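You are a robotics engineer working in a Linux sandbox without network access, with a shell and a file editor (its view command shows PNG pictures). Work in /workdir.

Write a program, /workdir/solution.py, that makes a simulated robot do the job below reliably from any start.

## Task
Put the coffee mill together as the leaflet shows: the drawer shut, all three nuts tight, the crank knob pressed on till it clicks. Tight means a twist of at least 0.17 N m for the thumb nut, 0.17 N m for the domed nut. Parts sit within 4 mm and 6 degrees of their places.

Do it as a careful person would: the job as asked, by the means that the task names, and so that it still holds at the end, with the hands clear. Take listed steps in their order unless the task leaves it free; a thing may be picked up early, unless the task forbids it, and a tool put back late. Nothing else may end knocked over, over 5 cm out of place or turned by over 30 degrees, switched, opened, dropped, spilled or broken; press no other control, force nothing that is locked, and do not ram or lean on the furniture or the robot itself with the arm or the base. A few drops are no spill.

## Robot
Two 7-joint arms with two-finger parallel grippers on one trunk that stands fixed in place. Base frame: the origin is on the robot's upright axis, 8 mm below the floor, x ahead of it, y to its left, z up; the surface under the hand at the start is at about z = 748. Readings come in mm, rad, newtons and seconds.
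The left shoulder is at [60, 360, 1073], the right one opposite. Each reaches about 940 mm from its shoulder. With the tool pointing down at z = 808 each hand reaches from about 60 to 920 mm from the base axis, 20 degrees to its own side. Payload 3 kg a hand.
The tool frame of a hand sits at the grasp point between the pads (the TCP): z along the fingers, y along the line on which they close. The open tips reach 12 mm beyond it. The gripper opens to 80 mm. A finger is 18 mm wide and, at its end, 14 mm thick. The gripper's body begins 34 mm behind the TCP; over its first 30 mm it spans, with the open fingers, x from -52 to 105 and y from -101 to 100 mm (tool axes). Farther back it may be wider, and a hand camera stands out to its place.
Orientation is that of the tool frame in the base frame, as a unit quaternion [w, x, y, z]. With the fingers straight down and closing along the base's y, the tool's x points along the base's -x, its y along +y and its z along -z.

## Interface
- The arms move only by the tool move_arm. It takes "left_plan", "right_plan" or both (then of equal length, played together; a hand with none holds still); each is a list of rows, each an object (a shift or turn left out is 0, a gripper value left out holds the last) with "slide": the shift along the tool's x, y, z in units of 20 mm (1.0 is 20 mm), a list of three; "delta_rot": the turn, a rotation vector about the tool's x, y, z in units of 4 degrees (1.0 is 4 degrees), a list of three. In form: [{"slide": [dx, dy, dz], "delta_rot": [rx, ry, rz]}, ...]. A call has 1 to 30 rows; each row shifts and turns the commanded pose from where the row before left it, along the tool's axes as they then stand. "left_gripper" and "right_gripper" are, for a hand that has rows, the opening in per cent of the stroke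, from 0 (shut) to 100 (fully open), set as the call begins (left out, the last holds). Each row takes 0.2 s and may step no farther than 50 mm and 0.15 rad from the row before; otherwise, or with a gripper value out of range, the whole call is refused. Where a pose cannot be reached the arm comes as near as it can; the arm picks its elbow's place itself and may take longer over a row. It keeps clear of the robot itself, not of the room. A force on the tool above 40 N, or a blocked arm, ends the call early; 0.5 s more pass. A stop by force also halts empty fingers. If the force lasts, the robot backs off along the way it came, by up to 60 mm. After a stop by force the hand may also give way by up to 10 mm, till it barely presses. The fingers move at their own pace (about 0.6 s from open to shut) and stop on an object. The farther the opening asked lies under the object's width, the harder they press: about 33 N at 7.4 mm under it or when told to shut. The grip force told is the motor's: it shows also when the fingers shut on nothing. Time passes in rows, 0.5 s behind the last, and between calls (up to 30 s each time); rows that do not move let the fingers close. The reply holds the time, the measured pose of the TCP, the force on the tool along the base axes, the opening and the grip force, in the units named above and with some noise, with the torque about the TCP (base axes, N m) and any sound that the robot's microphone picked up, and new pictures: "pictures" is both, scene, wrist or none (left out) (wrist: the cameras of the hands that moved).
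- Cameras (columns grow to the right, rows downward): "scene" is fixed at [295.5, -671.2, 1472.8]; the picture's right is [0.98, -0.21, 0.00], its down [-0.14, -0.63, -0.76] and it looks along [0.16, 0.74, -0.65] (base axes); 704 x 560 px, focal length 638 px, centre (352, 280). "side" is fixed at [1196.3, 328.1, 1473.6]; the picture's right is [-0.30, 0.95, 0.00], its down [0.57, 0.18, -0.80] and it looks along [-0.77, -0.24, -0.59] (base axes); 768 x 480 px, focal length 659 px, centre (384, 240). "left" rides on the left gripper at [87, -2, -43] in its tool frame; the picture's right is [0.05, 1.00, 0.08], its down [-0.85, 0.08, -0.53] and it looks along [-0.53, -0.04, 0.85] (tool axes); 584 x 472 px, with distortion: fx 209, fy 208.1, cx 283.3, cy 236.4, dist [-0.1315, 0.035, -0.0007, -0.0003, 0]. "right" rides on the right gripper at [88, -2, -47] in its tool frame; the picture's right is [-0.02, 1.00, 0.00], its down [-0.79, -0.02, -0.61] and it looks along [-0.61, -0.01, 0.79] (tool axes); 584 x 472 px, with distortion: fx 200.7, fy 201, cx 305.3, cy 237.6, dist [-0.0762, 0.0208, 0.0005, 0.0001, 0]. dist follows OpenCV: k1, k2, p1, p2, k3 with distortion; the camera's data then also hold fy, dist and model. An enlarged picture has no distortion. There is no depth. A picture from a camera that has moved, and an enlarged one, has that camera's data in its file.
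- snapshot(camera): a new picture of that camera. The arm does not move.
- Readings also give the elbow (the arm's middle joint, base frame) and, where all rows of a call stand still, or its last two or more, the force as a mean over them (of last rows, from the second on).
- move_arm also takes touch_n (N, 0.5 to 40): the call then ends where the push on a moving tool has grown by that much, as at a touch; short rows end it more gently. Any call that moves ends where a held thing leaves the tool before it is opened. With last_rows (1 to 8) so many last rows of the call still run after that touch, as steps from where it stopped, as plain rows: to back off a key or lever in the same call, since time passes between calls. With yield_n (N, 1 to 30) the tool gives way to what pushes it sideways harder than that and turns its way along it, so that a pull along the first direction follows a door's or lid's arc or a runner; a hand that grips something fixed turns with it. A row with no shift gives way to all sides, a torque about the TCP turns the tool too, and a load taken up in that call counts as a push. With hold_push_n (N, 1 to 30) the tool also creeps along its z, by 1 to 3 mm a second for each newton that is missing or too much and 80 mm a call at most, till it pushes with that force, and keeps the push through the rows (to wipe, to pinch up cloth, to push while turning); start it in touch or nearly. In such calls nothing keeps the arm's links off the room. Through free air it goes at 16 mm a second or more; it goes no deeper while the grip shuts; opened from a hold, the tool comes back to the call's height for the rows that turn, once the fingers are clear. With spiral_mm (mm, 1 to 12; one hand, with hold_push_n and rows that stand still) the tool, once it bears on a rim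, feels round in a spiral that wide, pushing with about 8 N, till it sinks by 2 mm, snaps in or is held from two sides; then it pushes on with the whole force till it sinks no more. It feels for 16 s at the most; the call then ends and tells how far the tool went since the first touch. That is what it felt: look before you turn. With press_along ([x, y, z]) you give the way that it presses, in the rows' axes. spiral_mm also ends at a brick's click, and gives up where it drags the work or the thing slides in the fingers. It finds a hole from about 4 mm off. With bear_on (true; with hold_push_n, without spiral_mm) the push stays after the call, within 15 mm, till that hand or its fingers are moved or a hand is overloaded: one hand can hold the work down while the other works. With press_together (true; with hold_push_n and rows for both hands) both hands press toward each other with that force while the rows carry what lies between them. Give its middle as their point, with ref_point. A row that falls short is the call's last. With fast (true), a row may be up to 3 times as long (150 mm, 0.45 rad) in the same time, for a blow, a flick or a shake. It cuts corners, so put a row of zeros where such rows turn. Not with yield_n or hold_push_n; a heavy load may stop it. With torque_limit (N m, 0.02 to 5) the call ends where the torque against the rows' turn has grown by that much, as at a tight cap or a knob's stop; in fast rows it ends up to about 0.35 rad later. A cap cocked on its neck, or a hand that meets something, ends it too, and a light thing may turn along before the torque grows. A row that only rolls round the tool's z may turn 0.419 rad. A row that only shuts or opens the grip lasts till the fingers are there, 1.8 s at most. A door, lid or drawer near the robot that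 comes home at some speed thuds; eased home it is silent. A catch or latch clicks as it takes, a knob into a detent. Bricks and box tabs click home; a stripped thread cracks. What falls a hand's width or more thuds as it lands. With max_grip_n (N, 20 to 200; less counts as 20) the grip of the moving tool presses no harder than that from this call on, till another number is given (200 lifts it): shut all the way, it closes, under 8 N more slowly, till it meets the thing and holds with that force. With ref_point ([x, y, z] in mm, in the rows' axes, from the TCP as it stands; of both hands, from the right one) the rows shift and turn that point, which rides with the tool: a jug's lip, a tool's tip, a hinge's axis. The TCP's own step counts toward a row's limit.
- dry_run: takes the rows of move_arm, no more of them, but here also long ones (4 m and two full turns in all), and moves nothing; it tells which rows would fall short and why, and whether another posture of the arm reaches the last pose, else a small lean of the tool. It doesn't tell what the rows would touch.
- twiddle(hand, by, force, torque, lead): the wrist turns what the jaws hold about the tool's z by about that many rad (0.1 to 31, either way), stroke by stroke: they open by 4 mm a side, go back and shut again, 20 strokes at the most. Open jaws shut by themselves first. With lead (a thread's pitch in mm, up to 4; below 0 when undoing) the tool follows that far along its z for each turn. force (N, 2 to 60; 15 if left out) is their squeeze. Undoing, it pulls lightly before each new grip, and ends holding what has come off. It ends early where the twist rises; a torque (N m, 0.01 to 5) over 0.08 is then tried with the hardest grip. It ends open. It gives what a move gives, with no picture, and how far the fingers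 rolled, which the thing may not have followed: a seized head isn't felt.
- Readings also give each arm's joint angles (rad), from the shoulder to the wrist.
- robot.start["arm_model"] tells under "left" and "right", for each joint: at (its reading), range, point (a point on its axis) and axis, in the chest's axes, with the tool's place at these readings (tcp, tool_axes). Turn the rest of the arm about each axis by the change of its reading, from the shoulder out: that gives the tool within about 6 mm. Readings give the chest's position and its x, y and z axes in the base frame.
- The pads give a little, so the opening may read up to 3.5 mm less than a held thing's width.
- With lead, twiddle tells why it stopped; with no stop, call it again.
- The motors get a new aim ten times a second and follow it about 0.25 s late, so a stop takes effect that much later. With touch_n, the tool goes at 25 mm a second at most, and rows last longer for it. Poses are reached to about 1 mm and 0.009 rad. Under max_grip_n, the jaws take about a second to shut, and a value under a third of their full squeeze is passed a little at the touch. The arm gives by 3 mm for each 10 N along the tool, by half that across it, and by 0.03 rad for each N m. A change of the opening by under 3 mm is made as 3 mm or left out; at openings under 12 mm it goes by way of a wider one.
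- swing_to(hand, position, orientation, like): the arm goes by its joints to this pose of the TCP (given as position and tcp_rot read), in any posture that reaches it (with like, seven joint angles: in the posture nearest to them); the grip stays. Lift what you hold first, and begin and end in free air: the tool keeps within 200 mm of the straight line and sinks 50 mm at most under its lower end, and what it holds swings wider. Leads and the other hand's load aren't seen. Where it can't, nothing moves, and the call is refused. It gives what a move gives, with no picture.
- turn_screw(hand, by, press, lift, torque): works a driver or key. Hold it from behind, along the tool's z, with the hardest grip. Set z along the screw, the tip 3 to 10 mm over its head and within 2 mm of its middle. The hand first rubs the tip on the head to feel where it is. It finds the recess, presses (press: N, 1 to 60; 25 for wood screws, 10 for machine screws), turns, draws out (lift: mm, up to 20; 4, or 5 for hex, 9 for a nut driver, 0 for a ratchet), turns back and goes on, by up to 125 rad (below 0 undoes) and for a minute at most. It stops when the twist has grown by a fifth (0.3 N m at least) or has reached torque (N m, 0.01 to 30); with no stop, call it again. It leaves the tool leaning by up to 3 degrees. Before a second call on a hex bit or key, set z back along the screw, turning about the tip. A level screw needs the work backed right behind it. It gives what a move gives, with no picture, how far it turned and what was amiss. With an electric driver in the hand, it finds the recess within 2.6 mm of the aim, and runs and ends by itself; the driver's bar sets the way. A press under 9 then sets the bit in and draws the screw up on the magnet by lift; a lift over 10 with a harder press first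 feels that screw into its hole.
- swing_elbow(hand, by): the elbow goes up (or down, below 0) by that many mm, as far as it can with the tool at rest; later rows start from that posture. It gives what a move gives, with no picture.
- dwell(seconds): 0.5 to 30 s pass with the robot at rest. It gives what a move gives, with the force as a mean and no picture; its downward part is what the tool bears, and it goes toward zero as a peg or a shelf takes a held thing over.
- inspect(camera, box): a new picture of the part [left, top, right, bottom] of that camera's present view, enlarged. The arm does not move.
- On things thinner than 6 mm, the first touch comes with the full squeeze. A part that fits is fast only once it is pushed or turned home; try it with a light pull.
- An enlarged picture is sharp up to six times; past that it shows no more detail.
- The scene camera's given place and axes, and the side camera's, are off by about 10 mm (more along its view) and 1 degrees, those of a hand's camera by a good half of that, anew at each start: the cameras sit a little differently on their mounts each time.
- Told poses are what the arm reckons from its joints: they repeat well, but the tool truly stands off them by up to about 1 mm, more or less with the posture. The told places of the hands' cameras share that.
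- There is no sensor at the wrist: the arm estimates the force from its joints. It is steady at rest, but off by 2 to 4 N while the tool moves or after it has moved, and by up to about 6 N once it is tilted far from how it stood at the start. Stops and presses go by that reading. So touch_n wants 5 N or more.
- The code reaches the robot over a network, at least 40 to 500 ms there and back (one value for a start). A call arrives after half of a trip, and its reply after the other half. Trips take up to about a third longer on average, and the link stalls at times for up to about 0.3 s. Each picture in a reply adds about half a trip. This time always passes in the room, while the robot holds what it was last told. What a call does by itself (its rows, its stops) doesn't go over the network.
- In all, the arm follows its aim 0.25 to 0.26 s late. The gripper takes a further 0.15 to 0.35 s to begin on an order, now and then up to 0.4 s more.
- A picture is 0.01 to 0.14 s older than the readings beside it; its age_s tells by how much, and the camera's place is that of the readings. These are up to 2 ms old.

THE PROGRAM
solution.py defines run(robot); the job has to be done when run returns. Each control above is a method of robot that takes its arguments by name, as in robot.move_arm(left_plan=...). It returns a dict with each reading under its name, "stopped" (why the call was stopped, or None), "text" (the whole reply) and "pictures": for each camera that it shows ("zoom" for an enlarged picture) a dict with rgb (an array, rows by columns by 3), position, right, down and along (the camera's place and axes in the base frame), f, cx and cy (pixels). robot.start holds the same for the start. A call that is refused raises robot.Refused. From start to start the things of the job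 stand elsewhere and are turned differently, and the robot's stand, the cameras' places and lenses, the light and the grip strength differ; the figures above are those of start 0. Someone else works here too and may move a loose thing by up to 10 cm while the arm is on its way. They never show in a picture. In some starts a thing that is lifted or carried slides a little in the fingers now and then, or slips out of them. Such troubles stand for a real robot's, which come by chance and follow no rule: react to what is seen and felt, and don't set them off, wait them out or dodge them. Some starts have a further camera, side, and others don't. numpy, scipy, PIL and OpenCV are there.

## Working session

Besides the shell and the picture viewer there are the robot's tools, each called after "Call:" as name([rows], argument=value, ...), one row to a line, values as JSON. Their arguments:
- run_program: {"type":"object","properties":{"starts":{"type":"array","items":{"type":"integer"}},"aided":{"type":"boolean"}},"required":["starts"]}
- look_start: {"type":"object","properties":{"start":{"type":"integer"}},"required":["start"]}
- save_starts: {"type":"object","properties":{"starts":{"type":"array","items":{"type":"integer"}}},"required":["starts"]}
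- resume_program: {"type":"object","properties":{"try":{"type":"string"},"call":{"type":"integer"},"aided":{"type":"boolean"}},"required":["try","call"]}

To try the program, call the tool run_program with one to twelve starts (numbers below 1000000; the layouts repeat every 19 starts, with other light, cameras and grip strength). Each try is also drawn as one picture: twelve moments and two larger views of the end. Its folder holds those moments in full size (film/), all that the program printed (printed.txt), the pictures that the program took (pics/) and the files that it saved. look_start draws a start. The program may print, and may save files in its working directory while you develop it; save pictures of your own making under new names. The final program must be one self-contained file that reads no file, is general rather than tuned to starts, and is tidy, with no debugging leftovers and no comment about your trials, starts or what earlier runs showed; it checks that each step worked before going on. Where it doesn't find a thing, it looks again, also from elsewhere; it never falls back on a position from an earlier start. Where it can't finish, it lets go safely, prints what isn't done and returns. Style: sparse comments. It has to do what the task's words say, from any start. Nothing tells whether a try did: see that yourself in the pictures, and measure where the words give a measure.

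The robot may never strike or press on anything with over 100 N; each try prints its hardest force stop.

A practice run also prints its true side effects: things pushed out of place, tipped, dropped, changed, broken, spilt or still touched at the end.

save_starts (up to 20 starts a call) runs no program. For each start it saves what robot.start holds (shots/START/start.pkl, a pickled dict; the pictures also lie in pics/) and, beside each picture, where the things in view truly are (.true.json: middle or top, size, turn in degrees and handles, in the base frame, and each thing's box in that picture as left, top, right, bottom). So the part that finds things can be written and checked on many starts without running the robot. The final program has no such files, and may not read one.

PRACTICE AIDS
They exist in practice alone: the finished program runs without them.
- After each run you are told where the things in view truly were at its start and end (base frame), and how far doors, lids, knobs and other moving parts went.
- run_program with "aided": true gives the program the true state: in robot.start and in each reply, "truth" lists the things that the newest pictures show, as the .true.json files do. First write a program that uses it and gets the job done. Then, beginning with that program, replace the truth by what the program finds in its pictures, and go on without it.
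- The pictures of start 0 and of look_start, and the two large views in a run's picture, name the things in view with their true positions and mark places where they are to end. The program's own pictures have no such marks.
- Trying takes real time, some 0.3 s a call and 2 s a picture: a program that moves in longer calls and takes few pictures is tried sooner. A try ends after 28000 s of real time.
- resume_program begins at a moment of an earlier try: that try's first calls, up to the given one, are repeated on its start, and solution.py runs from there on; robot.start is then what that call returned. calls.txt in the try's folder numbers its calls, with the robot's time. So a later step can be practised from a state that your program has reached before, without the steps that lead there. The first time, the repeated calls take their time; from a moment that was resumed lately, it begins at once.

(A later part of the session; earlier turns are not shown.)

```bash
cd /workdir && cat src/c_parts.py && cat dev/mk.sh dev/ed.py build.py && grep -h "ROCK\|TRIAL" runs/072_*/log.txt | head -70
```

```text
# ---------------------------------------------------------------- the mill (nominal mm; its scale is measured)

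CASE_TOP, CASE_FRONT, CASE_FLOOR, CASE_LEDGE = 95.0, 56.9, 11.6, 66.3
STUD_X, STUD_SHOULDER, STUD_TOP = 59.1, 143.4, 162.0
SPINDLE_SHOULDER = 110.6
DRAWER_HALF, DRAWER_KNOB = 39.55, (0, -23.0, 23.8)
LID_KNOB_Y, CRANK_PIN_X, REST_TOP = 30.45, 85.9, 13.3


def segment(r, y, z, n=25):
    a = np.linspace(np.arcsin(y / r), np.pi - np.arcsin(y / r), n)
    return np.c_[r * np.cos(a), r * np.sin(a), np.full(n, z)]


def cog(z):
    a = np.radians(np.arange(4)[:, None] * 90 + 3.75 * np.array([2, 3, 6, 7, 9, 10, 14, 15, 17, 18, 21, 22])).ravel()
    r = np.tile([17.5, 19.0, 19.0, 17.5], 12)
    return np.c_[r * np.cos(a), r * np.sin(a), np.full(48, z)]


def square_hole():
    return block(-3.55, 3.55, -3.55, 3.55, 7.4, 7.52)


def case_mesh():
    def face(a, z0, z1, y):
        return np.array([[a, y, z1], [a, y, z0], [-a, y, z0], [-a, y, z1]])

    stud = lathe((5.24, CASE_TOP), (5.24, STUD_SHOULDER), (2.85, STUD_SHOULDER), (2.85, 160.5), (1.9, STUD_TOP), n=20)
    walls = loft([face(40.66, 11.42, 53.46, 48), face(40.66, 11.42, 53.46, -CASE_FRONT),
                  face(64.5, 11.41, 84.25, -CASE_FRONT), face(64.5, 11.41, 84.25, CASE_FRONT)])
    return (block(-73.8, 73.8, -CASE_LEDGE, CASE_LEDGE, 0.9, 11.4) + walls + holed_plate(72.2, 62.65, 23.4, 84.25, CASE_TOP)
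            + block(-23.85, 23.85, -CASE_FRONT - 0.1, -CASE_FRONT, 63.6, 76.6)
            + stud.moved(shift(STUD_X)) + stud.moved(shift(-STUD_X)))


def part_meshes():
    hole, rail = lathe((3.43, -0.02), (3.43, 7.27), n=24), block(-3.7, 3.7, -46, 46, 4, REST_TOP)
    return {
        'case': case_mesh(),
        'drawer': loft([oblong(-39.55, 39.55, 0, 101.1, 0), oblong(-39.55, 39.55, 0, 101.1, 40.1),
                        oblong(-35.58, 35.58, 0.1, 97.1, 40.1), oblong(-35.58, 35.58, 0.1, 97.1, 3.5)])
        + block(-45.17, 45.17, -7.8, 0.2, 0.7, 45.8)
        + lathe((4.1, 7.8), (4.1, 19.5), (9.55, 19.5), (9.55, 27.6), n=24).moved(shift(z=23.8) @ turn(EX, 90)),
        'ring': lathe((22.88, 0.2), (22.88, 21.4), (26.7, 21.4), (26.7, 31.8), (17.9, 31.8), (17.9, 0.2), closed=True),
        'spindle': lathe((2.4, 0), (2.4, 7.3), (15.3, 7.3), (15.3, 13.5), (6.5, 41.3), (4.73, 41.3), (4.73, SPINDLE_SHOULDER), n=24)
        + block(-3.15, 3.15, -3.15, 3.15, SPINDLE_SHOULDER, 128.6) + lathe((2.83, 128.6), (2.83, 138.5), (1.85, 140), n=20),
        'hopper': lathe((30.47, 0.5), (30.47, 13.5), (49.5, 38.45), (49.5, 47.5), (46.6, 47.5), (46.6, 39.5),
                        (25.86, 11.2), (27.2, 10.6), (27.2, 0.5), closed=True, n=60),
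        'bridge': block(-70.45, 70.45, -10.4, 10.4, 0, 7.25) + lathe((5.2, -0.02), (5.2, 7.27), n=24)
        + hole.moved(shift(STUD_X)) + hole.moved(shift(-STUD_X)),
        'thumb nut': lathe((7.5, 0), (7.5, 2.9), (11.8, 2.9), (11.8, 12), (9.5, 12.65), (4, 12.65), (3.2, 11.88))
        + lathe((3.2, 11), (3.2, 11.9)),
        'lid': loft([segment(45.55, 12.35, 0), segment(45.55, 12.35, 6.05)])
        + loft([segment(50.8, 11.6, 6.05), segment(50.8, 11.6, 8.45)])
        + lathe((4.66, 8.45), (4.66, 11.3), (6.65, 13.3), (6.65, 22.3), (5.15, 23.8), n=24).moved(shift(y=LID_KNOB_Y)),
        'sleeve': lathe((8.6, 0), (8.6, 12.65), (5.5, 12.65), (5.2, 0), closed=True),
        'setting ring': loft([cog(0), cog(7.5)]) + square_hole(),
        'crank': block(-10.32, 10.32, -10.32, 10.32, 0, 10.6) + block(-3.62, 3.62, -3.62, 3.62, -0.02, 10.62)
        + block(10.32, 93.3, -6.55, 6.55, 0.9, 6.4)
        + lathe((3.8, 6.4), (3.8, 23.7), (2.8, 24.7), n=20).moved(shift(CRANK_PIN_X)),
        'domed nut': lathe((7.47, 0), (7.47, 3.15), (10.9, 3.15), (10.9, 12.25), (7.5, 12.65), (7.5, 15.15),
                           (3.65, 18.55)),
        'knob': lathe((4.6, 12), (4.6, 0), (10.43, 0), (10.43, 17.73))
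        + lathe((10.5, 17.73), (15.07, 23.7), (15.07, 34.2), (12.7, 37.55), (6.2, 39.9)),
        'rest': block(-66.5, 66.5, -47, 47, 0, 4) + rail.moved(shift(40.5)) + rail.moved(shift(-40.5)),
        'holder': block(-28.6, 28.6, -28.6, 28.6, 0, 5) + lathe((22.9, 5), (22.9, 22.7), (16.5, 22.7), (16.5, 10.5)),
    }


def leaflet_meshes(width):
    """The lower rim of the leaning leaflet, by which it is found, and the room that it takes up."""
    a = width / 2
    bars = block(-a, a, 0, 2, 0, 1), block(-a, 2 - a, 2, 130, 0, 1), block(a - 2, a, 2, 130, 0, 1)
    solid = loft([oblong(-a - 10, a + 10, 0, 0.95 * a, 0), oblong(-a - 10, a + 10, 0.93 * a, 0.95 * a, 1.29 * a)])
    return [bar.moved(turn(EX, 54)) for bar in bars], solid


ROUND = 24
TURNS = {'case': 1, 'drawer': 1, 'spindle': 4, 'bridge': 2, 'lid': 1, 'setting ring': 4, 'crank': 1,
         'rest': 2, 'holder': 4}
# the ways in which a part can lie, other than upright
TIPPED = {
    'drawer': [turn(EY, 90), turn(EY, -90), turn(EX, 183.2), turn(EX, -90)],
    'ring': [turn(EY, 79.8), turn(EY, 180)],
    'spindle': [turn(EY, 95.7)],
    'hopper': [turn(EY, 63.4), turn(EY, 180)],
    'bridge': [turn(EX, 90)],
    'thumb nut': [turn(EY, 90), turn(EY, 180)],
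    'lid': [*(turn(EX, tilt) for tilt in (132, -134.5, 180, 83)), *(turn(unit([-0.3, y, 0]), 150.5) for y in (-0.39, 0.39))],
    'sleeve': [turn(EY, 90)],
    'setting ring': [turn(EY, 90) @ turn(EZ, roll) for roll in (0, 10, 20)],
    'crank': [turn(EX, 90), turn(EX, -90), turn(EY, 190.2)],
    'domed nut': [turn(EY, 90), turn(EY, 139)],
    'knob': [turn(EY, tilt) for tilt in (78.9, 99, 125, 180)],
    'holder': [turn(EY, 180)],
}
# the ranges of log(red / green), log(green / blue) and log(brightness)
BRASS, STEEL = ((-0.1, 0.7, 3.3), (0.55, 3.0, 5.1)), ((-0.2, -0.15, 4.0), (0.3, 0.42, 5.5))
IRON, WOOD = ((-0.5, -0.25, 2.0), (0.35, 0.45, 3.8)), ((0.05, 0.15, 3.5), (0.55, 1.2, 5.3))
STUFF = {'ring': STEEL, 'spindle': STEEL, 'sleeve': STEEL, 'bridge': IRON, 'crank': IRON, 'lid': BRASS, 'thumb nut': BRASS,
         'setting ring': BRASS, 'domed nut': BRASS, 'hopper': ((0.6, -0.3, 2.8), (2.2, 1.6, 4.5))}
# where a part that lies on a wrong side can be pinched: x, y, z, its width there and the yaw of the pads
WAISTS = {'drawer': [(*DRAWER_KNOB, 18.6, -90)], 'ring': [(0, 0, 25.0, 53.0, 0)], 'hopper': [(0, 0, 7.0, 60.6, 0)],
          'thumb nut': [(0, 0, 6.0, 23.0, 0)], 'sleeve': [(0, 0, 6.3, 16.6, 0)], 'domed nut': [(0, 0, 7.7, 21.4, 0)],
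          'setting ring': [(0, 0, 3.7, 37.3, yaw) for yaw in (0, 30, 60)], 'knob': [(0, 0, 9.0, 20.5, 0)],
          'crank': [(70, 0, 3.6, 13.1, 0), (CRANK_PIN_X, 0, 20.0, 7.2, 90), (CRANK_PIN_X, 0, 20.0, 7.2, -90)]}
# the heights at which a fallen part may come to lie in or on another thing
PERCHES = {'case': CASE_TOP, 'drawer': 3.5, 'lid': 8.45, 'rest': 4.0}
LEANING_SPINDLE = shift(-5.4, 0, 61.6) @ turn(EY, 22.5)
LOOK_ALIKE = {'thumb nut': 'domed nut', 'domed nut': 'thumb nut'}

# seat: the part's pose on the case; depth: its way in from the first contact; release: how far short of the seat the
# hand lets it go; slack: how far short it may come to rest; spread, play: how widely it is shifted and turned while
# feeling for its way in; host: what it is threaded onto
Fitting = namedtuple('Fitting', 'kind seat depth release slack spread play host', defaults=(0.0, 2.2, 1.0, 0.0, None))
LEAFLET = [
    Fitting('drawer', shift(0, -CASE_FRONT, CASE_FLOOR), 101.0, release=59.0, slack=82.0),
    Fitting('ring', shift(z=74.5), 20.5),
    Fitting('spindle', shift(z=54.2), 52.0, spread=1.6),
    Fitting('hopper', shift(z=CASE_TOP), 10.4),
    Fitting('bridge', shift(z=STUD_SHOULDER), 50.5, release=8.0, play=1.0, host='spindle'),
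    Fitting('thumb nut', shift(STUD_X, 0, 150.8), 11.7, slack=8.8, spread=2.0),
    Fitting('thumb nut', shift(-STUD_X, 0, 150.8), 11.7, slack=8.8, spread=2.0),
    Fitting('lid', shift(z=136.4), 14.0),
    Fitting('lid', shift(z=136.4) @ turn(EZ, 180), 14.0),
    Fitting('sleeve', shift(z=150.8), 43.2, host='spindle'),
    Fitting('setting ring', shift(z=164.8), 29.2, play=7.0, host='spindle'),
    Fitting('crank', shift(z=172.2), 21.8, play=7.0, host='spindle'),
    Fitting('domed nut', shift(z=182.8), 11.2, slack=8.8, spread=2.0, host='spindle'),
    Fitting('knob', shift(CRANK_PIN_X, 0, 180.1), 16.8, slack=10.0, spread=2.0, host='crank'),
]

# G: the tool's pose in the part's frame; exact: whether the part can be fitted from this grip
Grip = namedtuple('Grip', 'G width cost exact')
DOWN = pose(R=np.diag([-1.0, 1.0, -1.0]))
AT_DRAWER_KNOB = pose(DRAWER_KNOB) @ turn(EZ, -90) @ turn(EY, 41) @ DOWN @ shift(-3, 0, -6.5)


def slant(grip):
    return angle(-grip.G[:3, 2], EZ)


def pinches(kind, scale):
    return [Grip(pose(np.array(point) * scale) @ turn(EZ, side) @ turn(EY, pitch) @ turn(EZ, yaw) @ DOWN @ shift(aside, 0, -7.5),
                 width * scale, 0.0, False) for *point, width, side in WAISTS.get(kind, [])
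            for pitch in range(20, 91 if point[0] == CRANK_PIN_X else 166, 5) for yaw in (0, 180) for aside in (-3.5, 3.5)]


def part_grips(scale):
    def grips(point, width, yaws=(0,), exact=15, roll=0, cost=0.0, pitches=(0, -15, 15, -26, 26, -36, 36, -45, 45)):
        return [Grip(pose(np.array(point) * scale) @ turn(EX, roll) @ turn(EZ, yaw) @ turn(EY, pitch) @ DOWN,
                     width * scale, cost, abs(pitch) <= exact) for pitch in pitches for yaw in yaws]

    both, round_about, never = (0, 180), range(0, 360, 30), -1
    return {
        'case': [g for y in (-42.5, 42.5) for g in grips((0, y, 88), 41.3, both, pitches=(0,))],
        'drawer': [g for x in (-37.57, 37.57) for g in grips((x, 18, 40), 3.5, (90,), 20, pitches=(-20,))
                   + grips((x, 40, 38), 3.5, (90, -90), never)] + grips((0, 99.1, 38), 3.5, both, never, cost=2.0),
        'ring': grips((0, 0, 35.5), 52.6),
        'spindle': grips((0, 0, 123), 6.4, exact=26) + grips((-7.6, 0, 96), 9.2, exact=51, pitches=(-51,))
        + [g for x in (-1, 1) for g in grips((4 * x, 0, 58), 9.0, exact=never, pitches=(96 * x, 76 * x))],
        'hopper': grips((0, 44.8, 35.5), 4.6, both, roll=-33),
        'bridge': grips((0, 0, 14.5), 20.7, exact=0),
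        'thumb nut': grips((0, 0, 15), 22),
        'lid': grips((0, LID_KNOB_Y, 24.5), 12, round_about),
        'sleeve': grips((0, 0, 14.2), 16),
        'setting ring': grips((0, 0, 13.6), 37.3, (0, 30, 60), 0),
        'crank': grips((0, 0, 14.5), 20.6, both, 0) + grips((35, 0, 14), 13.1, both, never, cost=1.0)
        + grips((CRANK_PIN_X, 0, 21), 6, round_about, never, cost=3.0),
        'domed nut': grips((0, 0, 15.5), 21),
        'knob': grips((0, 0, 31), 29.3, pitches=(0, -15, 15)) + grips((-2.5, 0, 31.5), 29.3, exact=42, pitches=(-42,))
        + [g for x in (-1, 1) for g in grips((3 * x, 0, 29.5), 29.3, exact=never, pitches=(79 * x, 59 * x, 99 * x))]
        + grips((0, 7, 20), 39.3, both, never, -90, 2.0, (0,)),
    }
#!/bin/bash
# mk.sh [full]
cd /workdir; [ "$1" = full ] && printf 'UPTO=14\nMOST=16\nDRAW=True\n' > dev/config.py
python3 -c "print('\nCONFIG='+repr(open('dev/config.py').read()))" > dev/cfg_inline.py
python3 build.py dev/trace.py dev/exp2.py dev/cfg_inline.py
import glob
def cut(f,a,b,new):
    p="/workdir/src/"+f; s=open(p).read(); i=s.index(a); j=s.index(b,i) if b else len(s); open(p,"w").write(s[:i]+new+s[j:])
def sub(a,b,n=1):
    hits=[(f,open(f).read()) for f in sorted(glob.glob('/workdir/src/*.py'))+['/workdir/dev/exp2.py','/workdir/dev/trace.py']]
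    c=sum(s.count(a) for _,s in hits)
    assert c==n,(c,a)
    for f,s in hits:
        if a in s: open(f,'w').write(s.replace(a,b))
import glob,sys
final='final' in sys.argv
files=sorted(glob.glob('/workdir/src/*.py'))+[a for a in sys.argv[1:] if a.endswith('.py')]
s=''.join(open(f).read() for f in files)
if final: s=''.join(l for l in s.splitlines(True) if '#DEV' not in l)
open('/workdir/solution.py','w').write(s); compile(s,'solution.py','exec'); print(len(s.splitlines()),'lines')
TRIAL 0 threaded 24.9 square 2
ROCK 6 edge 17.4 -> 17.4 
ROCK 8 edge 17.4 -> 17.4 
ROCK 10 edge 17.2 -> 17.2 
TRIAL 1 threaded 24.3 square 1
ROCK 8 edge 20.7 -> 18.0 0,0:1.3/2 8,0:1.6/2 -8,0:1.0/4 8,0:0.9/3 -8,0:1.3/4 0,0:0.7/4 0,4:0.8/4 0,-4:1.2/3 0,0:1.0/4 8,0:0.9/4 -8,0:1.0/4 0,0:1.4/3
ROCK 10 edge 17.6 -> 17.6 
ROCK 6 edge 17.7 -> 17.7 
TRIAL 2 threaded 23.9 square 2
ROCK 10 edge 21.4 -> 16.8 0,0:-0.0/2 10,0:-1.1/5 -10,0:2.0/4
ROCK 6 edge 21.5 -> 21.4 0,0:0.0/4 6,0:-0.6/4 -6,0:0.7/2 6,0:-0.7/4 -6,0:0.6/2 0,0:0.2/2 0,4:0.2/2 0,-4:-0.0/2 0,0:-0.1/2 6,0:-0.4/5 -6,0:0.6/2 0,0:0.1/2
ROCK 8 edge 21.6 -> 16.1 0,0:0.0/2 8,0:-0.6/4 -8,0:0.8/2 8,0:-0.4/3 -8,0:1.0/2 0,0:0.3/2 0,4:0.1/3 0,-4:0.9/2 0,0:0.2/3 8,0:2.3/4
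TRIAL 3 threaded 24.2 square 1
ROCK 6 edge 21.5 -> 16.9 0,0:-0.4/1 6,0:-0.5/3 -6,0:2.3/2
ROCK 8 edge 21.7 -> 18.5 0,0:2.0/2
ROCK 10 edge 21.8 -> 16.4 0,0:0.0/2 10,0:1.0/2 -10,0:-0.7/4 10,0:2.4/3
TRIAL 0 threaded 24.0 square -1
ROCK 6 edge 20.2 -> 18.0 0,0:0.9/2 6,0:1.1/2 -6,0:1.4/1 6,0:1.2/2 -6,0:1.0/1 0,0:0.7/1 0,4:1.1/2 0,-4:1.0/2 0,0:1.0/1 6,0:1.4/1 -6,0:0.7/1 0,0:1.2/2
ROCK 8 edge 21.2 -> 16.7 0,0:0.1/3 8,0:2.7/2
ROCK 10 edge 16.7 -> 16.7 
TRIAL 1 threaded 23.3 square 1
ROCK 8 edge 21.8 -> 16.5 0,0:0.0/4 8,0:2.2/2
ROCK 10 edge 21.8 -> 21.5 0,0:0.0/4 10,0:-0.7/4 -10,0:0.9/4 10,0:-0.6/5 -10,0:0.9/4 0,0:0.4/3 0,4:0.0/4 0,-4:0.2/4 0,0:-0.0/4 10,0:-0.5/6 -10,0:1.1/4 0,0:0.2/5
ROCK 6 edge 21.6 -> 21.4 0,0:0.0/5 6,0:-0.7/5 -6,0:0.5/3 6,0:-0.6/6 -6,0:0.7/1 0,0:0.0/4 0,4:-0.1/7 0,-4:0.1/4 0,0:0.1/4 6,0:-0.3/6 -6,0:0.6/3 0,0:0.1/6
TRIAL 2 threaded 23.2 square 0
ROCK 10 edge 21.7 -> 17.1 0,0:0.0/4 10,0:2.1/1
ROCK 6 edge 17.2 -> 17.2 
ROCK 8 edge 21.8 -> 17.0 0,0:1.6/1 8,0:2.6/1
TRIAL 3 threaded 23.1 square 0
ROCK 6 edge 20.6 -> 17.9 0,0:1.0/2 6,0:1.6/2 -6,0:0.9/2 6,0:1.2/1 -6,0:1.4/3 0,0:0.8/2 0,4:0.6/2 0,-4:0.6/2 0,0:0.9/2 6,0:1.6/3 -6,0:1.0/2 0,0:0.7/1
ROCK 8 edge 20.5 -> 18.1 0,0:1.4/1 8,0:1.5/1 -8,0:0.6/1 8,0:1.3/1 -8,0:1.0/1 0,0:1.2/1 0,4:0.9/1 0,-4:1.0/1 0,0:0.7/1 8,0:1.0/2 -8,0:1.0/2 0,0:0.7/2
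ROCK 10 edge 17.9 -> 17.9 
TRIAL 0 threaded 24.5 square 1
ROCK 6 edge 22.1 -> 22.1 0,0:0.1/3 6,0:0.5/4 -6,0:-0.4/3 6,0:0.7/3 -6,0:-0.3/3 0,0:0.3/4 0,4:-0.0/5 0,-4:-0.1/4 0,0:0.3/4 6,0:0.8/2 -6,0:-0.4/5 0,0:0.1/5
ROCK 8 edge 21.9 -> 21.9 0,0:0.0/3 8,0:1.0/2 -8,0:-0.7/3 8,0:0.9/2 -8,0:-0.6/7 0,0:-0.1/7 0,4:-0.2/4 0,-4:0.1/3 0,0:0.2/3 8,0:0.8/2 -8,0:-0.4/6 0,0:0.0/4
ROCK 10 edge 22.0 -> 16.7 0,0:0.1/6 10,0:1.4/3 -10,0:-0.5/6 10,0:1.2/3 -10,0:-0.6/6 0,0:0.3/6 0,4:0.2/5 0,-4:0.3/7 0,0:0.3/5 10,0:1.2/2 -10,0:-0.6/5 0,0:2.0/3
TRIAL 1 threaded 24.3 square 0
ROCK 8 edge 21.5 -> 17.1 0,0:-0.3/4 8,0:0.5/2 -8,0:-0.9/5 8,0:-0.7/4 -8,0:-0.4/6 0,0:-0.2/5 0,4:-0.4/4 0,-4:0.2/3 0,0:-0.1/3 8,0:2.6/2
ROCK 10 edge 21.5 -> 16.6 0,0:0.0/3 10,0:2.1/3
ROCK 6 edge 20.9 -> 17.5 0,0:1.3/3 6,0:1.7/4 -6,0:1.3/2 6,0:1.4/2 -6,0:1.5/3 0,0:1.4/3 0,4:1.6/4 0,-4:0.9/2 0,0:1.5/2 6,0:1.7/1
TRIAL 2 threaded 24.9 square 1
ROCK 10 edge 21.8 -> 17.0 0,0:-0.1/2 10,0:-1.1/4 -10,0:2.2/2
ROCK 6 edge 21.6 -> 16.9 0,0:-0.2/5 6,0:1.6/2 -6,0:2.2/3
ROCK 8 edge 17.1 -> 17.1 
TRIAL 3 threaded 24.3 square 1
ROCK 6 edge 16.7 -> 16.7 
ROCK 8 edge 17.0 -> 17.0 
ROCK 10 edge 22.1 -> 16.4 0,0:-0.2/2 10,0:2.4/3
TRIAL 0 threaded 23.5 square -3
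ROCK 6 edge 17.2 -> 17.2 
ROCK 8 edge 16.1 -> 16.1 
ROCK 10 edge 21.6 -> 16.8 0,0:0.0/5 10,0:2.7/1
TRIAL 1 threaded 23.4 square -2
ROCK 8 edge 21.0 -> 16.6 0,0:-0.0/6 8,0:0.6/3 -8,0:-0.7/6 8,0:0.5/2 -8,0:-0.6/5 0,0:0.0/6 0,4:0.2/6 0,-4:0.3/6 0,0:0.1/7 8,0:2.2/2
ROCK 10 edge 16.7 -> 16.7 
ROCK 6 edge 20.3 -> 17.8 0,0:1.2/2 6,0:1.5/2 -6,0:1.7/2
TRIAL 2 threaded 23.8 square -2
ROCK 10 edge 21.4 -> 17.0 0,0:0.1/5 10,0:2.0/3
ROCK 6 edge 21.3 -> 21.4 0,0:-0.1/5 6,0:0.4/5 -6,0:-0.6/4 6,0:0.2/4 -6,0:-0.7/5 0,0:-0.2/5 0,4:0.1/4 0,-4:-0.2/6 0,0:-0.0/5 6,0:0.6/4 -6,0:-0.6/3 0,0:-0.1/5
ROCK 8 edge 16.7 -> 16.7 
TRIAL 3 threaded 23.5 square -1
ROCK 6 edge 21.3 -> 21.1 0,0:-0.1/6 6,0:0.6/3 -6,0:-0.2/5 6,0:0.6/4 -6,0:-0.2/3 0,0:0.1/4 0,4:0.1/3 0,-4:-0.1/4 0,0:0.1/6 6,0:0.6/5 -6,0:-0.4/5 0,0:0.2/6
ROCK 8 edge 17.3 -> 17.3 
ROCK 10 edge 16.9 -> 16.9 
```

```bash
cd /workdir && cat src/f_hands.py
```

```text
# ---------------------------------------------------------------- taking and putting down

def pair(picks, places):
    """The cheapest way to take a thing and put it down with one arm and grip."""
    ways = [(a, b) for b in places for a in picks if a.arm is b.arm and a.grip is b.grip]
    return min(ways, key=lambda way: way[0].cost + way[1].cost, default=None)


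def cheapest(holds, count=None):
    return sorted(holds, key=lambda hold: hold.cost)[:count]


def short_of(fitting, way):
    """The part's pose on the case when it has that far still to go."""
    return pose(way * (-EY if fitting.kind == 'drawer' else EZ)) @ fitting.seat


class Handler(Survey):
    def in_sight(self, arm, thing):
        return hidden(thing.cloud()[::3], (arm.T @ arm.camera)[:3, 3], self.solids(thing.middle, thing)).mean() < 0.6

    def take(self, thing, hold, lift=25.0):
        arm, G = hold.arm, hold.grip.G
        if arm.load is thing:
            return
        print('take', thing.kind, arm.side, round(hold.cost, 1), 'lean', round(angle(-(hold.T @ G)[:3, 2], EZ)), 'open', round(hold.opening - hold.grip.width), now())  #DEV
        thing.T, views = hold.T, []
        over = max(thing.cloud()[:, 2].max() - (thing.T @ G)[2, 3] + TIP + 6, 14)
        self.travel(arm, shift(z=60) @ drawn_back(thing.T @ G, over), hold.opening)
        for margin in (14, 6):
            if self.in_sight(arm, thing):
                views.append(arm.look(thing.corners(margin)))
                if not self.recognise(thing, views[-1:], 0.05 * len(views) + (0.2 if thing.guesses else thing.leeway)):
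                    raise Trouble(f'the {thing.kind} is not where it was', thing)
                if not thing.near(hold.T):
                    raise Trouble(f'the {thing.kind} lies otherwise than it seemed to')
                thing.T = self.refit(thing, views, [1, 1, 0.5 * (len(views) - 1), 0, 0, 1], 1.2)[0]
            arm.move(drawn_back(thing.T @ G, over), 12)
        floor = min(thing.cloud()[:, 2].min(), self.table + 1) + 1.3
        T = shift(z=max(floor - box_floors(hand_boxes(hold.opening), thing.T @ G).min(), 0)) @ thing.T @ G
        course = between(arm.aim, drawn_back(T, 4), 3) + between(drawn_back(T, 4), T, 1)
        if not arm.follow(course, touch_n=12) and arm.miss(T)[0] > 2:
            arm.bumps.append(T)
            raise Trouble(f'the fingers met something by the {thing.kind}', thing)
        arm.home_in(T, tries=2)
        arm.fingers(0)
        print('  width', arm.width, round(hold.grip.width, 1), arm.squeeze, 'z', round(thing.cloud()[:, 2].min() - self.table, 1))  #DEV
        if abs(arm.width - hold.grip.width) > 2.5 or arm.width < 0.5:
            raise Trouble(f'the fingers missed the {thing.kind}', thing)
        arm.load, arm.grip, arm.hold, arm.bias = thing, hold.grip, inv(arm.T) @ thing.T, np.eye(4)
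        self.patience = 0.0
        if np.ptp(thing.mesh.V, axis=0).max() < 45:
            self.gauge_hold(arm)
        arm.move(shift(z=lift) @ arm.aim, 6)
        if thing.kind == 'drawer' and box_gap(thing.mesh.box(), thing.T, self.case.cloud()) < 10:
            arm.move(pose(20 * unit((thing.middle - self.case.middle) * [1, 1, 0])) @ arm.aim, 6)

    def fit_load(self, arm, view, slip=np.eye(4)):
        rolls, sway = ((0, -4, 4), 2.0) if arm.load.kind == 'hopper' else ((0,), 0.3)
        starts = [arm.T @ slip @ turn(EX, roll) @ arm.hold @ inv(arm.bias) for roll in rolls]
        return best_fit(self.refit(arm.load, [view], (0.8, 0.5, 0.6, sway, 3, 2), 3, T, arm.T) for T in starts)

    def gauge_hold(self, arm):
        """Finds what one view of a small load is off by, while the table still bears it."""
        thing = arm.load
        view = arm.look(thing.corners(6))
        thing.T = self.refit(thing, [view], [1, 1, 0, 0, 0, 2], 2)[0]
        arm.hold = inv(arm.T) @ thing.T
        arm.bias = inv(self.fit_load(arm, view)[0]) @ thing.T
        print('  bias', ps(arm.bias))  #DEV

    def check_hold(self, arm):
        """Finds how the load sits in the fingers."""
        thing = arm.load
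        thing.T = arm.T @ arm.hold
        view = arm.look(thing.corners(6))
        T, quality = self.fit_load(arm, view)
        if thing.kind == 'drawer':  # seen from its front, it shows little of how it is pitched
            pitched = best_fit(self.fit_load(arm, view, turn(EY, pitch)) for pitch in (-6, -4, -2, 3))
            T, quality = clearly_better(pitched, (T, quality), 0.03)
        if quality < SURE_FIT:
            within_pads = np.clip(TIP - 2 - apply(arm.hold, thing.mesh.V)[:, 2].min(), 5, 25)
            slips = [shift(z=z) @ turn(EY, pitch) for z in np.arange(0, within_pads, 4) for pitch in (-24, -10, -4, 0, 4, 10, 24)]
            T, quality = clearly_better(best_fit(self.fit_load(arm, view, slip) for slip in slips), (T, quality))
        print('  inhand', ps(inv(thing.T) @ T @ arm.bias), round(quality, 2), arm.width, 'vs grip', ps(inv(arm.T) @ T @ arm.bias @ arm.grip.G))  #DEV
        if quality < MILL_FIT or not arm.holds_load():
            raise Trouble(f'the {thing.kind} has slipped', thing)
        thing.T = T @ arm.bias
        arm.hold = inv(arm.T) @ thing.T
        if angle(arm.hold[:3, 2], inv(arm.grip.G)[:3, 2]) > 9:
            arm.grip = Grip(inv(arm.hold), arm.grip.width, 0.0, False)
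            raise Trouble(f'the {thing.kind} has turned in the fingers')

    def let_go(self, arm, opening):
        arm.load.T, arm.load = arm.T @ arm.hold, None
        arm.fingers(opening)
        arm.aim = arm.T
        arm.move(drawn_back(arm.T, 35), 8)

    def set_down(self, hold):
        arm, thing = hold.arm, hold.arm.load
        T = hold.T @ inv(arm.hold)
        arm.touch(shift(z=4) @ T, step=4) or arm.touch(shift(z=-2.5) @ T)
        height = arm.T[2, 3] - T[2, 3]
        print('  set down', ps(inv(hold.T) @ arm.T @ arm.hold))  #DEV
        if height > 5 and thing is not self.case:
            raise Trouble(f'something lies where the {thing.kind} was to go')
        self.let_go(arm, hold.opening)
        thing.T, thing.guesses = hold.T, []

    def carry(self, thing, pick, place):
        print('carry', thing.kind, 'to', ps(place.T))  #DEV
        arm = place.arm
        self.take(thing, pick)
        self.travel(arm, shift(z=32) @ place.T @ inv(arm.hold))
        if thing in self.lost:
            arm.touch(shift(z=-4) @ place.T @ inv(arm.hold), step=2)
            self.let_go(arm, place.opening)
            return
        self.check_hold(arm)
        arm.move(shift(z=18) @ place.T @ inv(arm.hold))
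        self.set_down(place)
        if all(abs(angle(place.T[:3, 2], EZ) - angle(lie[:3, 2], EZ)) > 2 for lie in self.lies(thing)[0]):
            self.find_again(thing)

    def claimed(self, site, points, margin):
        """Which points are in the way of the case as it goes to the site, and which in the drawer's way there."""
        def within(T, a, y0, y1):
            x, y, _ = apply(inv(T), points).T / self.scale
            return (np.abs(x) < a + margin) & (y > y0 - margin) & (y < y1 + margin)

        swept = np.zeros(len(points), bool)
        if not self.case.near(site):
            for T in between(self.case.T, site, 30, 0.3):
                swept |= within(T, 74, -66, 66)
        return swept, within(site, 47, -200, 0) | within(site, 118, -310, -70) & (points[:, 2] > self.table + 62)

    def pushers(self, site, cloud, margin=10):
        """The arms that can push the drawer shut."""
        tools = [shift(z=z) @ site @ self.sized(short_of(LEAFLET[0], way) @ AT_DRAWER_KNOB)
                 for way, z in ((66 + margin, 38), (60 + margin, 0), (-margin / 2, 0))]
        arms = [arm for arm in self.arms if all(arm.strain(T) < np.inf and self.reaches(arm, T)
                                                and min(box_gap(*box, cloud) for box in arm.bulk(T, 0)) > margin for T in tools)]
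        return sorted(arms, key=lambda arm: arm.strain(tools[1]) + arm.miss(tools[0])[0] / 300)

    def grown(self, site, count=None):
        """Points on the mill as it will stand at the site with so many of its parts, and on all that stays."""
        parts = [apply(site @ self.sized(f.seat), self.meshes[f.kind].cloud()) for f in LEAFLET[:count]]
        gone = [t for t in self.loose() if t.kind != 'spindle' or len(parts) >= 2]
        return np.vstack([apply(site, self.case.mesh.cloud()), *parts, self.cloud(*self.mill(), *gone)])

    def picks(self, thing):
        held = [Hold(0.0, arm, arm.grip, thing.T, 0.0) for arm in self.arms if arm.load is thing]
        return held or cheapest(self.holds(thing, thing.T))

    def places(self, thing, fitting, site, cloud=None):
        """The holds from which the thing can be fitted."""
        exact = [grip for grip in self.grips[thing.kind] if grip.exact]
        goal, entry = (site @ self.sized(short_of(fitting, way)) for way in (fitting.release, fitting.depth + 10))
        for hold in self.holds(thing, goal, exact, cloud=cloud):
            if self.reaches(hold.arm, entry @ inv(goal) @ hold.T @ hold.grip.G):
                yield hold

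    def in_the_way(self, thing, points, margin):
        swept, before = self.claimed(self.site, points, margin)
        return swept if thing.kind == 'drawer' or self.closed else swept | before

    def spots(self, thing, cloud, *teams):
        """Free places on the table that an arm of each team reaches, the handiest first."""
        grid = np.mgrid[WORKSPACE[0]:WORKSPACE[1]:12, WORKSPACE[2]:WORKSPACE[3]:12].reshape(2, -1).T.astype(float)
        size = np.ptp(thing.mesh.V, axis=0)[:2].min() / 2 + thing.size / 20
        free = cKDTree(cloud[:, :2]).query(grid)[0] - size
        tall = cKDTree(cloud[cloud[:, 2] > self.table + 55, :2]).query(grid)[0]
        cost = 80 / np.clip(free, 1, 60) + 300 / np.clip(tall, 1, 130) + norm(grid - thing.middle[:2], axis=1) / 300
        for arms in teams:
            cost += np.min([((norm(grid - arm.shoulder[:2], axis=1) - 550) / 190) ** 8 for arm in arms], 0)
        for p in thing.barred:
            cost += np.maximum(230 - norm(grid - p[:2], axis=1), 0) / 10
        usable = (free > 8) & ~self.in_the_way(thing, np.c_[grid, 0 * free], size + 20)
        found = []
        for p in grid[usable][np.argsort(cost[usable])]:
            if cv2.pointPolygonTest(self.ground, p, True) > 30 + 40 * thing.tipped() and all(norm(p - other) > 45 for other in found):
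                found.append(p)
        return found[:16]

    def overturn(self, thing, picks):
        """A way to turn a tipped thing as far toward upright as a hand can, for it to fall on from there."""
        cloud = self.cloud(thing)
        spots = {arm: self.spots(thing, cloud, [arm])[:3] for arm in self.arms}
        ways = [(max(slant(pick.grip) - lean, 0), pick) for pick in picks for lean in (15, 25, 35, 45, 50)]
        if thing.kind == 'drawer':
            ways = [(max(tilt, 90 * (tilt > 35)), pick) for tilt, pick in ways]  # by way of standing on its end
        for tilt, pick in sorted(ways, key=lambda way: way[0] + way[1].cost):
            lie = self.resting(thing, turn(unit(np.cross(EZ, pick.grip.G[:3, 2])), tilt))
            lies = [shift(*spot) @ turn(EZ, yaw) @ lie for spot in spots[pick.arm] for yaw in range(0, 360, 45)]
            places = cheapest(hold for T in lies if box_gap(thing.mesh.box(), T, cloud) > 6
                              for hold in self.holds(thing, T, [pick.grip], [pick.arm], cloud))
            if places:
                return pick, places[0]
        raise Trouble(f'found no way to turn the {thing.kind} over')

    def pokes(self, thing, way, level, cloud):
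        """Ways to set the shut fingertips, from that level up, behind the thing: (arm, the tool's pose), the best first."""
        points = thing.cloud()
        points = points[points[:, 2] > self.table + level - 3]
        first = points.mean(0) + way * ((points - points.mean(0)) @ way).min()
        axes = shift(*first[:2], self.table + level) @ turn(EZ, np.degrees(np.arctan2(way[1], way[0])))
        fingers, options = np.vstack([block(*box).V for box in hand_boxes(0)[:10]]), []
        for lean in np.vstack([0 * EX, circle(0.25, 0, 8), circle(0.5, 0, 12), circle(0.75, 0, 16)]):
            for yaw in range(0, 360, 30):
                tool = tool_pose((0, 0, 0), yaw, lean)
                x, y, z = apply(tool, fingers).T
                low = z - z.min() < max(np.ptp(points[:, 2]) - 3, 8)
                T = axes @ shift(-x[low].max(), -y[low].mean(), -z.min()) @ tool
                options += [(arm.strain(T) + 6 * (yaw % 90 > 0) + 8 * abs(T[2, 1]), arm, T) for arm in self.arms]
        return ((arm, T) for _, arm, T in sorted(options, key=lambda option: option[0])
                if self.passes(arm, [pose(d) @ T for d in (0 * way, -6 * way, 30 * EZ - 6 * way)], cloud))

    def passes(self, arm, tools, cloud):
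        return all(arm.strain(T) < np.inf and self.room(arm, T, 0, cloud) > 2 and self.comes_down(arm, T, 0, cloud) for T in tools)

    def push(self, thing, arm, T, course):
        """Moves the fingertips from T, where they meet the thing, by the shifts of the course."""
        print('push', thing.kind, arm.side, ps(thing.T), 'tool', ps(T @ DOWN), course[-1], now())  #DEV
        back = -6 * unit(course[0] * [1, 1, 0])
        tools = [pose(d) @ T for d in (back + 30 * EZ, back, *course)]
        self.travel(arm, tools[0], 0)
        if not arm.follow([P for A, B in zip(tools, tools[1:]) for P in between(A, B, 4)], touch_n=20 if thing is self.case else 10):
            arm.bumps.append(arm.T)
        move = shift(*(arm.T - T)[:2, 3])
        for moved in self.mill() if thing is self.case else [thing]:
            moved.T = move @ moved.T
        arm.go([pose(back / 2 + z * EZ) @ arm.aim for z in range(0, 41, 8)])
        self.find_again(thing)

    def topple(self, thing):
        """Pushes over a thing that stands on an edge; tells whether a hand could get at it."""
        height, cloud = thing.cloud()[:, 2].max() - self.table, self.cloud(thing)
        way = unit((0.1 * thing.T[:3, 1] - thing.T[:3, 2]) * [1, 1, 0])
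        course = [ahead * way + 0.1 * height * EZ for ahead in (0.5 * height, min(1.5 * height, 55))]
        for arm, T in self.pokes(thing, way, height - 7, cloud):
            if self.passes(arm, [pose(d) @ T for d in course], cloud):
                self.push(thing, arm, T, course)
                return True
        return False

    def openness(self, p, cloud):
        """In how many ways an upright hand can stand over p."""
        tools = [tool_pose((*p[:2], self.table + 15), yaw) for yaw in range(0, 360, 30)]
        return sum(arm.strain(T) < 8 and self.room(arm, T, 45, cloud[::3]) > 4 for T in tools for arm in self.arms)

    def shove(self, thing, least):
        """Pushes a thing to a place with at least that much openness; tells whether there was a way."""
        cloud, level = self.cloud(thing), np.clip(thing.middle[2] - self.table - 4, 2, 8)
        points, tree, moves = thing.cloud()[::5, :2], cKDTree(cloud[cloud[:, 2] < self.table + 100, :2]), []
        for way in circle(1, 0, 16) @ self.case.T[:3, :3].T:
            pokes = islice(self.pokes(thing, way, level, cloud), 20)
            for d in np.outer(range(20, 161, 20), way):
                gap = tree.query(points + d[:2])[0].mean()
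                if (gap < min(tree.query(points)[0].mean() - 1.5, thing.size / 2)
                        or cv2.pointPolygonTest(self.ground, (thing.middle + d)[:2], True) < -20):
                    break
                pokes = [(arm, T) for arm, T in pokes if self.passes(arm, [pose(d) @ T], cloud)]
                if not pokes:
                    break
                (arm, T), openness = pokes[0], min(self.openness(thing.middle + d, cloud), 7)
                if openness >= least:
                    moves.append((abs(norm(d) - 60) / 10 + arm.strain(T) - min(gap, 50) / 2 - 8 * openness, arm, T, [d]))
        if moves:
            self.push(thing, *min(moves, key=lambda move: move[0])[1:])
        return bool(moves)

    def detour(self, thing, picks, places):
        """A way to put the thing where it can be taken with a grip that suits its place."""
        if thing.tipped() or thing.kind not in ('knob', 'spindle') and all(slant(h.grip) > 50 for h in picks):
            return self.overturn(thing, picks)
        later = np.vstack([self.cloud(thing, *self.mill()), self.grown(self.site)])
        cloud = np.vstack([later, self.case.cloud()])
        lying = thing.kind in ('knob', 'spindle') and all(slant(h.grip) > 38 for h in picks)
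        places = [h for h in places if not lying or slant(h.grip) > 38]
        lie, yaws = self.lies(thing)[0][lying], range(0, 360 if lying else 360 // len(thing.turns()), 30)
        picks, places = ([h for arm in self.arms for h in cheapest((h for h in holds if h.arm is arm), 4)]
                         for holds in (picks, places))
        for spot in self.spots(thing, cloud, {h.arm for h in picks}, {h.arm for h in places}) if picks and places else []:
            ways = []
            for T in (shift(*spot) @ turn(EZ, yaw) @ lie for yaw in yaws):
                points = apply(T, thing.mesh.cloud())
                if (box_gap(thing.mesh.box(), T, cloud) > 9 and not self.in_the_way(thing, points, 17).any()
                        and (thing.kind != 'spindle' or self.closed or self.pushers(self.site, points))):
                    then = pair([h for b in places for h in self.holds(thing, T, [b.grip], [b.arm], later)], places)
                    first = then and pair(picks, [h for a in picks for h in self.holds(thing, T, [a.grip], [a.arm])])
                    ways += [first + then] if first else []
            if ways:
                return min(ways, key=lambda way: sum(h.cost for h in way))[:2]
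        raise Trouble(f'found no way to take the {thing.kind}')

    def put_aside(self, thing, picks):
        fitting = next(f for f in LEAFLET if f.kind == thing.kind)
        places = self.places(thing, fitting, self.site, self.grown(self.site, LEAFLET.index(fitting)))
        self.carry(thing, *self.detour(thing, picks, list(places)))

    def unload(self, but=None):
        for arm in self.arms:
            if arm.load and arm.load is not but:
                self.put_aside(arm.load, self.picks(arm.load))

    def uncover(self, thing):
        """Clears away what lies on the thing or keeps the fingers from it; gives the ways to take it."""
        picks, tree = self.picks(thing), cKDTree(thing.cloud()[:, :2])
        others = [(tree.query(t.cloud()[:, :2])[0], t) for t in self.loose() if t is not thing]
        others.sort(key=lambda o: (o[1].kind == 'spindle', o[0].min()))
        wanted = cheapest(self.holds(thing, thing.T, cloud=self.cloud(*self.loose())), 1) if not picks else []
        for gaps, other in others if not any(arm.load for arm in self.arms) else []:
            lies_on = (gaps < 2.5).mean() > 0.05 and other.middle[2] > thing.middle[2]
            bars = not picks and any(self.finger_room(h.arm, h.T @ h.grip.G, h.grip.width, other.cloud())[0] < 3 for h in wanted)
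            holds = (lies_on or bars) and self.picks(other)
            if holds:
                other.barred += (thing.middle,)
                self.put_aside(other, holds)
                picks = self.picks(thing)
        return picks
```

```bash
cd /workdir && grep -h "TRIAL" runs/072_*/log.txt; grep -h "peck\|down to" runs/072_*/log.txt | awk '{print $1,$2,$3}' | tr '\n' ';' | cut -c1-2500; echo; grep -n "def room" -A16 src/e_bench.py; grep -n "def reaches" -A14 src/e_bench.py; grep -n "def cloud" -A10 src/e_bench.py; ls -d runs/072_*
```

```text
TRIAL 0 threaded 24.9 square 2
TRIAL 1 threaded 24.3 square 1
TRIAL 2 threaded 23.9 square 2
TRIAL 3 threaded 24.2 square 1
TRIAL 0 threaded 24.0 square -1
TRIAL 1 threaded 23.3 square 1
TRIAL 2 threaded 23.2 square 0
TRIAL 3 threaded 23.1 square 0
TRIAL 0 threaded 24.5 square 1
TRIAL 1 threaded 24.3 square 0
TRIAL 2 threaded 24.9 square 1
TRIAL 3 threaded 24.3 square 1
TRIAL 0 threaded 23.5 square -3
TRIAL 1 threaded 23.4 square -2
TRIAL 2 threaded 23.8 square -2
TRIAL 3 threaded 23.5 square -1
down to -0.12;down to -0.65;down to 0.14;down to 24.87;down to 24.26;down to 23.91;down to 24.15;down to 0.22;down to 1.55;down to -0.35;down to 24.05;down to 23.29;down to 23.16;down to 23.12;down to 0.56;down to -0.54;down to -0.63;down to 24.53;down to 24.29;down to 24.87;down to 24.34;down to -0.22;down to -0.47;down to 0.2;down to 23.5;down to 23.41;down to 23.82;down to 23.55;

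120:    def room(self, arm, T, opening, cloud):
121-        """The gap between the arm, with its tool at T, and all else; the fingertips may come right down to the table."""
122-        gap, bulk = 30.0, arm.bulk(T, opening)
123-        for points in (cloud[::19], cloud):
124-            for boxes, at in bulk:
125-                floors = box_floors(boxes, at) - self.table
126-                tips = (boxes[:, 4] > -13) & (floors > 0.3)
127-                gap = box_gap(boxes, at, points, min(gap, floors[~tips].min()))
128-                if gap <= 0:
129-                    return gap
130-        return gap
131-
132-    def other(self, arm):
133-        return self.arms[arm is self.arms[0]]
134-
135-    def berth(self, arm, p):
136-        """Where a hand waits while the other works at p; None if there is no such place near the table."""
143:    def reaches(self, arm, T):
144-        return self.berth(self.other(arm), T[:3, 3]) is not None and arm.posture(T) is not None
145-
146-    def holds(self, thing, T, grips=None, arms=None, cloud=None):
147-        """For each arm and grip, the best way to have the hand on the thing when it stands at T."""
148-        cloud = self.cloud(thing) if cloud is None else cloud
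149-        cloud = cloud[norm((cloud - T[:3, 3])[:, :2], axis=1) < 420]
150-        poses = [T @ S for S in thing.turns()]
151-        for grip in grips or (pinches(thing.kind, self.scale) if thing.tipped() else self.grips[thing.kind]):
152-            tools = np.array(poses) @ grip.G
153-            downward = np.flatnonzero((tools[:, 2, 2] < -0.6) & (np.abs(tools[:, 2, 1]) < 0.7))
154-            for arm in arms or self.arms:
155-                best = None
156-                for strain, k in sorted((arm.strain(tools[k]) + 6 * abs(tools[k, 2, 1]), k) for k in downward):
157-                    if strain + grip.cost + 1 >= (best.cost if best else np.inf):
28:    def cloud(self):
29-        return apply(self.T, self.mesh.cloud())
30-
31-    def encloses(self, points):
32-        p = apply(inv(self.T), points)
33-        return ((p > self.mesh.V.min(0) - 0.5) & (p < self.mesh.V.max(0) + 0.5)).all(1)
34-
35-    def near(self, T, within=12.0):
36-        return norm(apply(self.T - T, self.mesh.corners()), axis=1).max() < within
37-
38-    def tipped(self):
--
112:    def cloud(self, *but):
113-        """Points on all other things, save on the leaflet's foot, which a fingertip may brush."""
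114-        clouds = [(t.cloud(), t.kind != 'leaflet') for t in self.things if t not in but]
115-        return np.vstack([np.zeros((0, 3))] + [points[whole | (points[:, 2] > self.table + 17)] for points, whole in clouds])
116-
117-    def solids(self, near, *but):
118-        return [t.solid for t in self.things if t not in but and norm(t.middle - near) < 220]
119-
120-    def room(self, arm, T, opening, cloud):
121-        """The gap between the arm, with its tool at T, and all else; the fingertips may come right down to the table."""
122-        gap, bulk = 30.0, arm.bulk(T, opening)
runs/072_start169
runs/072_start171
runs/072_start180
runs/072_start184
```

```bash
cd /workdir && cat dev/exp2.py | head -120; cat dev/config.py
```

```text
import traceback, json, io
class Counted:
    def __init__(s,r,n=0): s.r=r; s.n=n; s.start=r.start; s.Refused=r.Refused; TR['robot']=s
    def __getattr__(s,k):
        f=getattr(s.r,k)
        def g(**a):
            s.n+=1; return f(**a)
        return g
def save(B,tag=''):
    ix=lambda t: None if t is None else B.things.index(t)
    if isinstance(tag,tuple): tag=(tag[0],ix(tag[1]))
    pickle.dump(dict(things=[(t.kind,None if t.kind in B.meshes else (t.mesh.V,t.mesh.F),t.T,t.seated) for t in B.things],table=B.table,scale=B.scale,ground=B.ground,roomy=B.roomy,
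      at=[(a.told,a.q,a.elbow,a.width) for a in B.arms],arms=[dict(drift=a.drift,offset=a.offset,mount=a.mount,hold=a.hold,bias=a.bias,lens=a.lens,bracket=a.bracket,load=ix(a.load),grip=a.load and next((k for k,g in enumerate(B.grips[a.load.kind]) if g is a.grip),tuple(a.grip))) for a in B.arms],
      middle=B.middle,model=B.robot.start['arm_model'],n=B.robot.n,tag=tag),open(f'state_{B.robot.n}.pkl','wb'))
    print('== saved',B.robot.n,tag,now())
def load(cls,robot,path):
    S=pickle.load(open(path,'rb')); robot.start['arm_model']=S['model']; robot.n=S['n']
    robot.start['pictures']={k:a['lens'] for k,a in zip(('left','right'),S['arms'])}
    B=cls(robot); B.table=S['table']; B.set_scale(S['scale']); B.ground=S['ground']; B.roomy=S.get('roomy',True); B.middle=S['middle']
    for k,m,T,se in S['things']:
        t=Thing(k,B.meshes[k] if m is None else Mesh(*m),T); t.seated=se; B.things.append(t)
    B.case=B.part('case'); B.closed=B.part('drawer').seated and S['tag']!=(14,B.things.index(B.part('drawer')))
    for a,d in zip(B.arms,S['arms']):
        a.__dict__.update(d); a.aim=a.T
        if a.load is not None: a.load=B.things[a.load]; a.grip=Grip(*a.grip) if isinstance(a.grip,tuple) else B.grips[a.load.kind][a.grip]
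    return B,S['tag']
NAME={'case':'mill case','drawer':'grounds drawer','ring':'burr ring','spindle':'burr spindle','hopper':'bean hopper','bridge':'bridge bar','lid':'half lid','sleeve':'spacer sleeve','crank':'crank arm','knob':'crank knob'}
def true(k,B=None,thing=None):
    L=[t for t in TR.get('last') or [] if t['name']==NAME.get(k,k)]
    if not L: return ''
    if thing is None: return f"T:{k[:3]} yaw {L[0]['yaw']:.0f}"
    t=min(L,key=lambda t:norm(t['centre']-thing.middle)); return f"T: d{t['centre']-thing.middle} yaw {wrap(t['yaw']-yaw_of(B.case.T)):.0f} tilt {t['tilt']}"
def on_trouble(B,e):
    tb=traceback.extract_tb(e.__traceback__); print('!! TROUBLE',now(),'>'.join(f.name for f in tb[1:]),'' if isinstance(e,Trouble) else f'BUG {e!r} line {tb[-1].lineno}')
    TR['troubles']=TR.get('troubles',0)+1
    if B.ground is not None: save(B,(14-len(B.mill())+1,None))
    if TR['troubles']>=TR.get('most',6): raise SystemError('too many troubles')
def run(robot):
    global print
    import builtins; LOG=open('log.txt','w'); print=lambda *a: builtins.print(*a,file=LOG,flush=True)
    robot=Counted(robot); C={'T0':robot.start['t']}; exec(CONFIG,C); TR['most']=C.get('MOST',6); TR['draw']=C.get('DRAW',True)
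    try:
        if robot.start['t']>0: B,tag=load(Job,robot,'/workdir/runs/'+C['RES']+'.pkl')
        else:
            B=Job(robot); TR['draw']=False; B.insist(B.survey); tag='survey'; save(B,tag); TR['draw']=C.get('DRAW',True)
        if tag=='survey' and C.get('EXEC'): tag=(14,None)
        if tag=='survey': B.insist(B.make_room); tag=(14,None); save(B,tag)
        undone=LEAFLET[14-tag[0]:C.get('UPTO',14)]
        if tag[1] is not None:
            real=B.mount
            def once(f): B.mount=real; return B.things[tag[1]]
            B.mount=once
        if C.get('EXEC'): exec(open('/workdir/dev/steps.py').read(),{**globals(),**locals()})
        else: B.assemble(undone); B.withdraw(); print('DONE',now())
    except (Exception) as e: print('FAILED',now(),traceback.format_exc()[-900:])
UPTO=5
MOST=8
DRAW=False
EXEC=1
```

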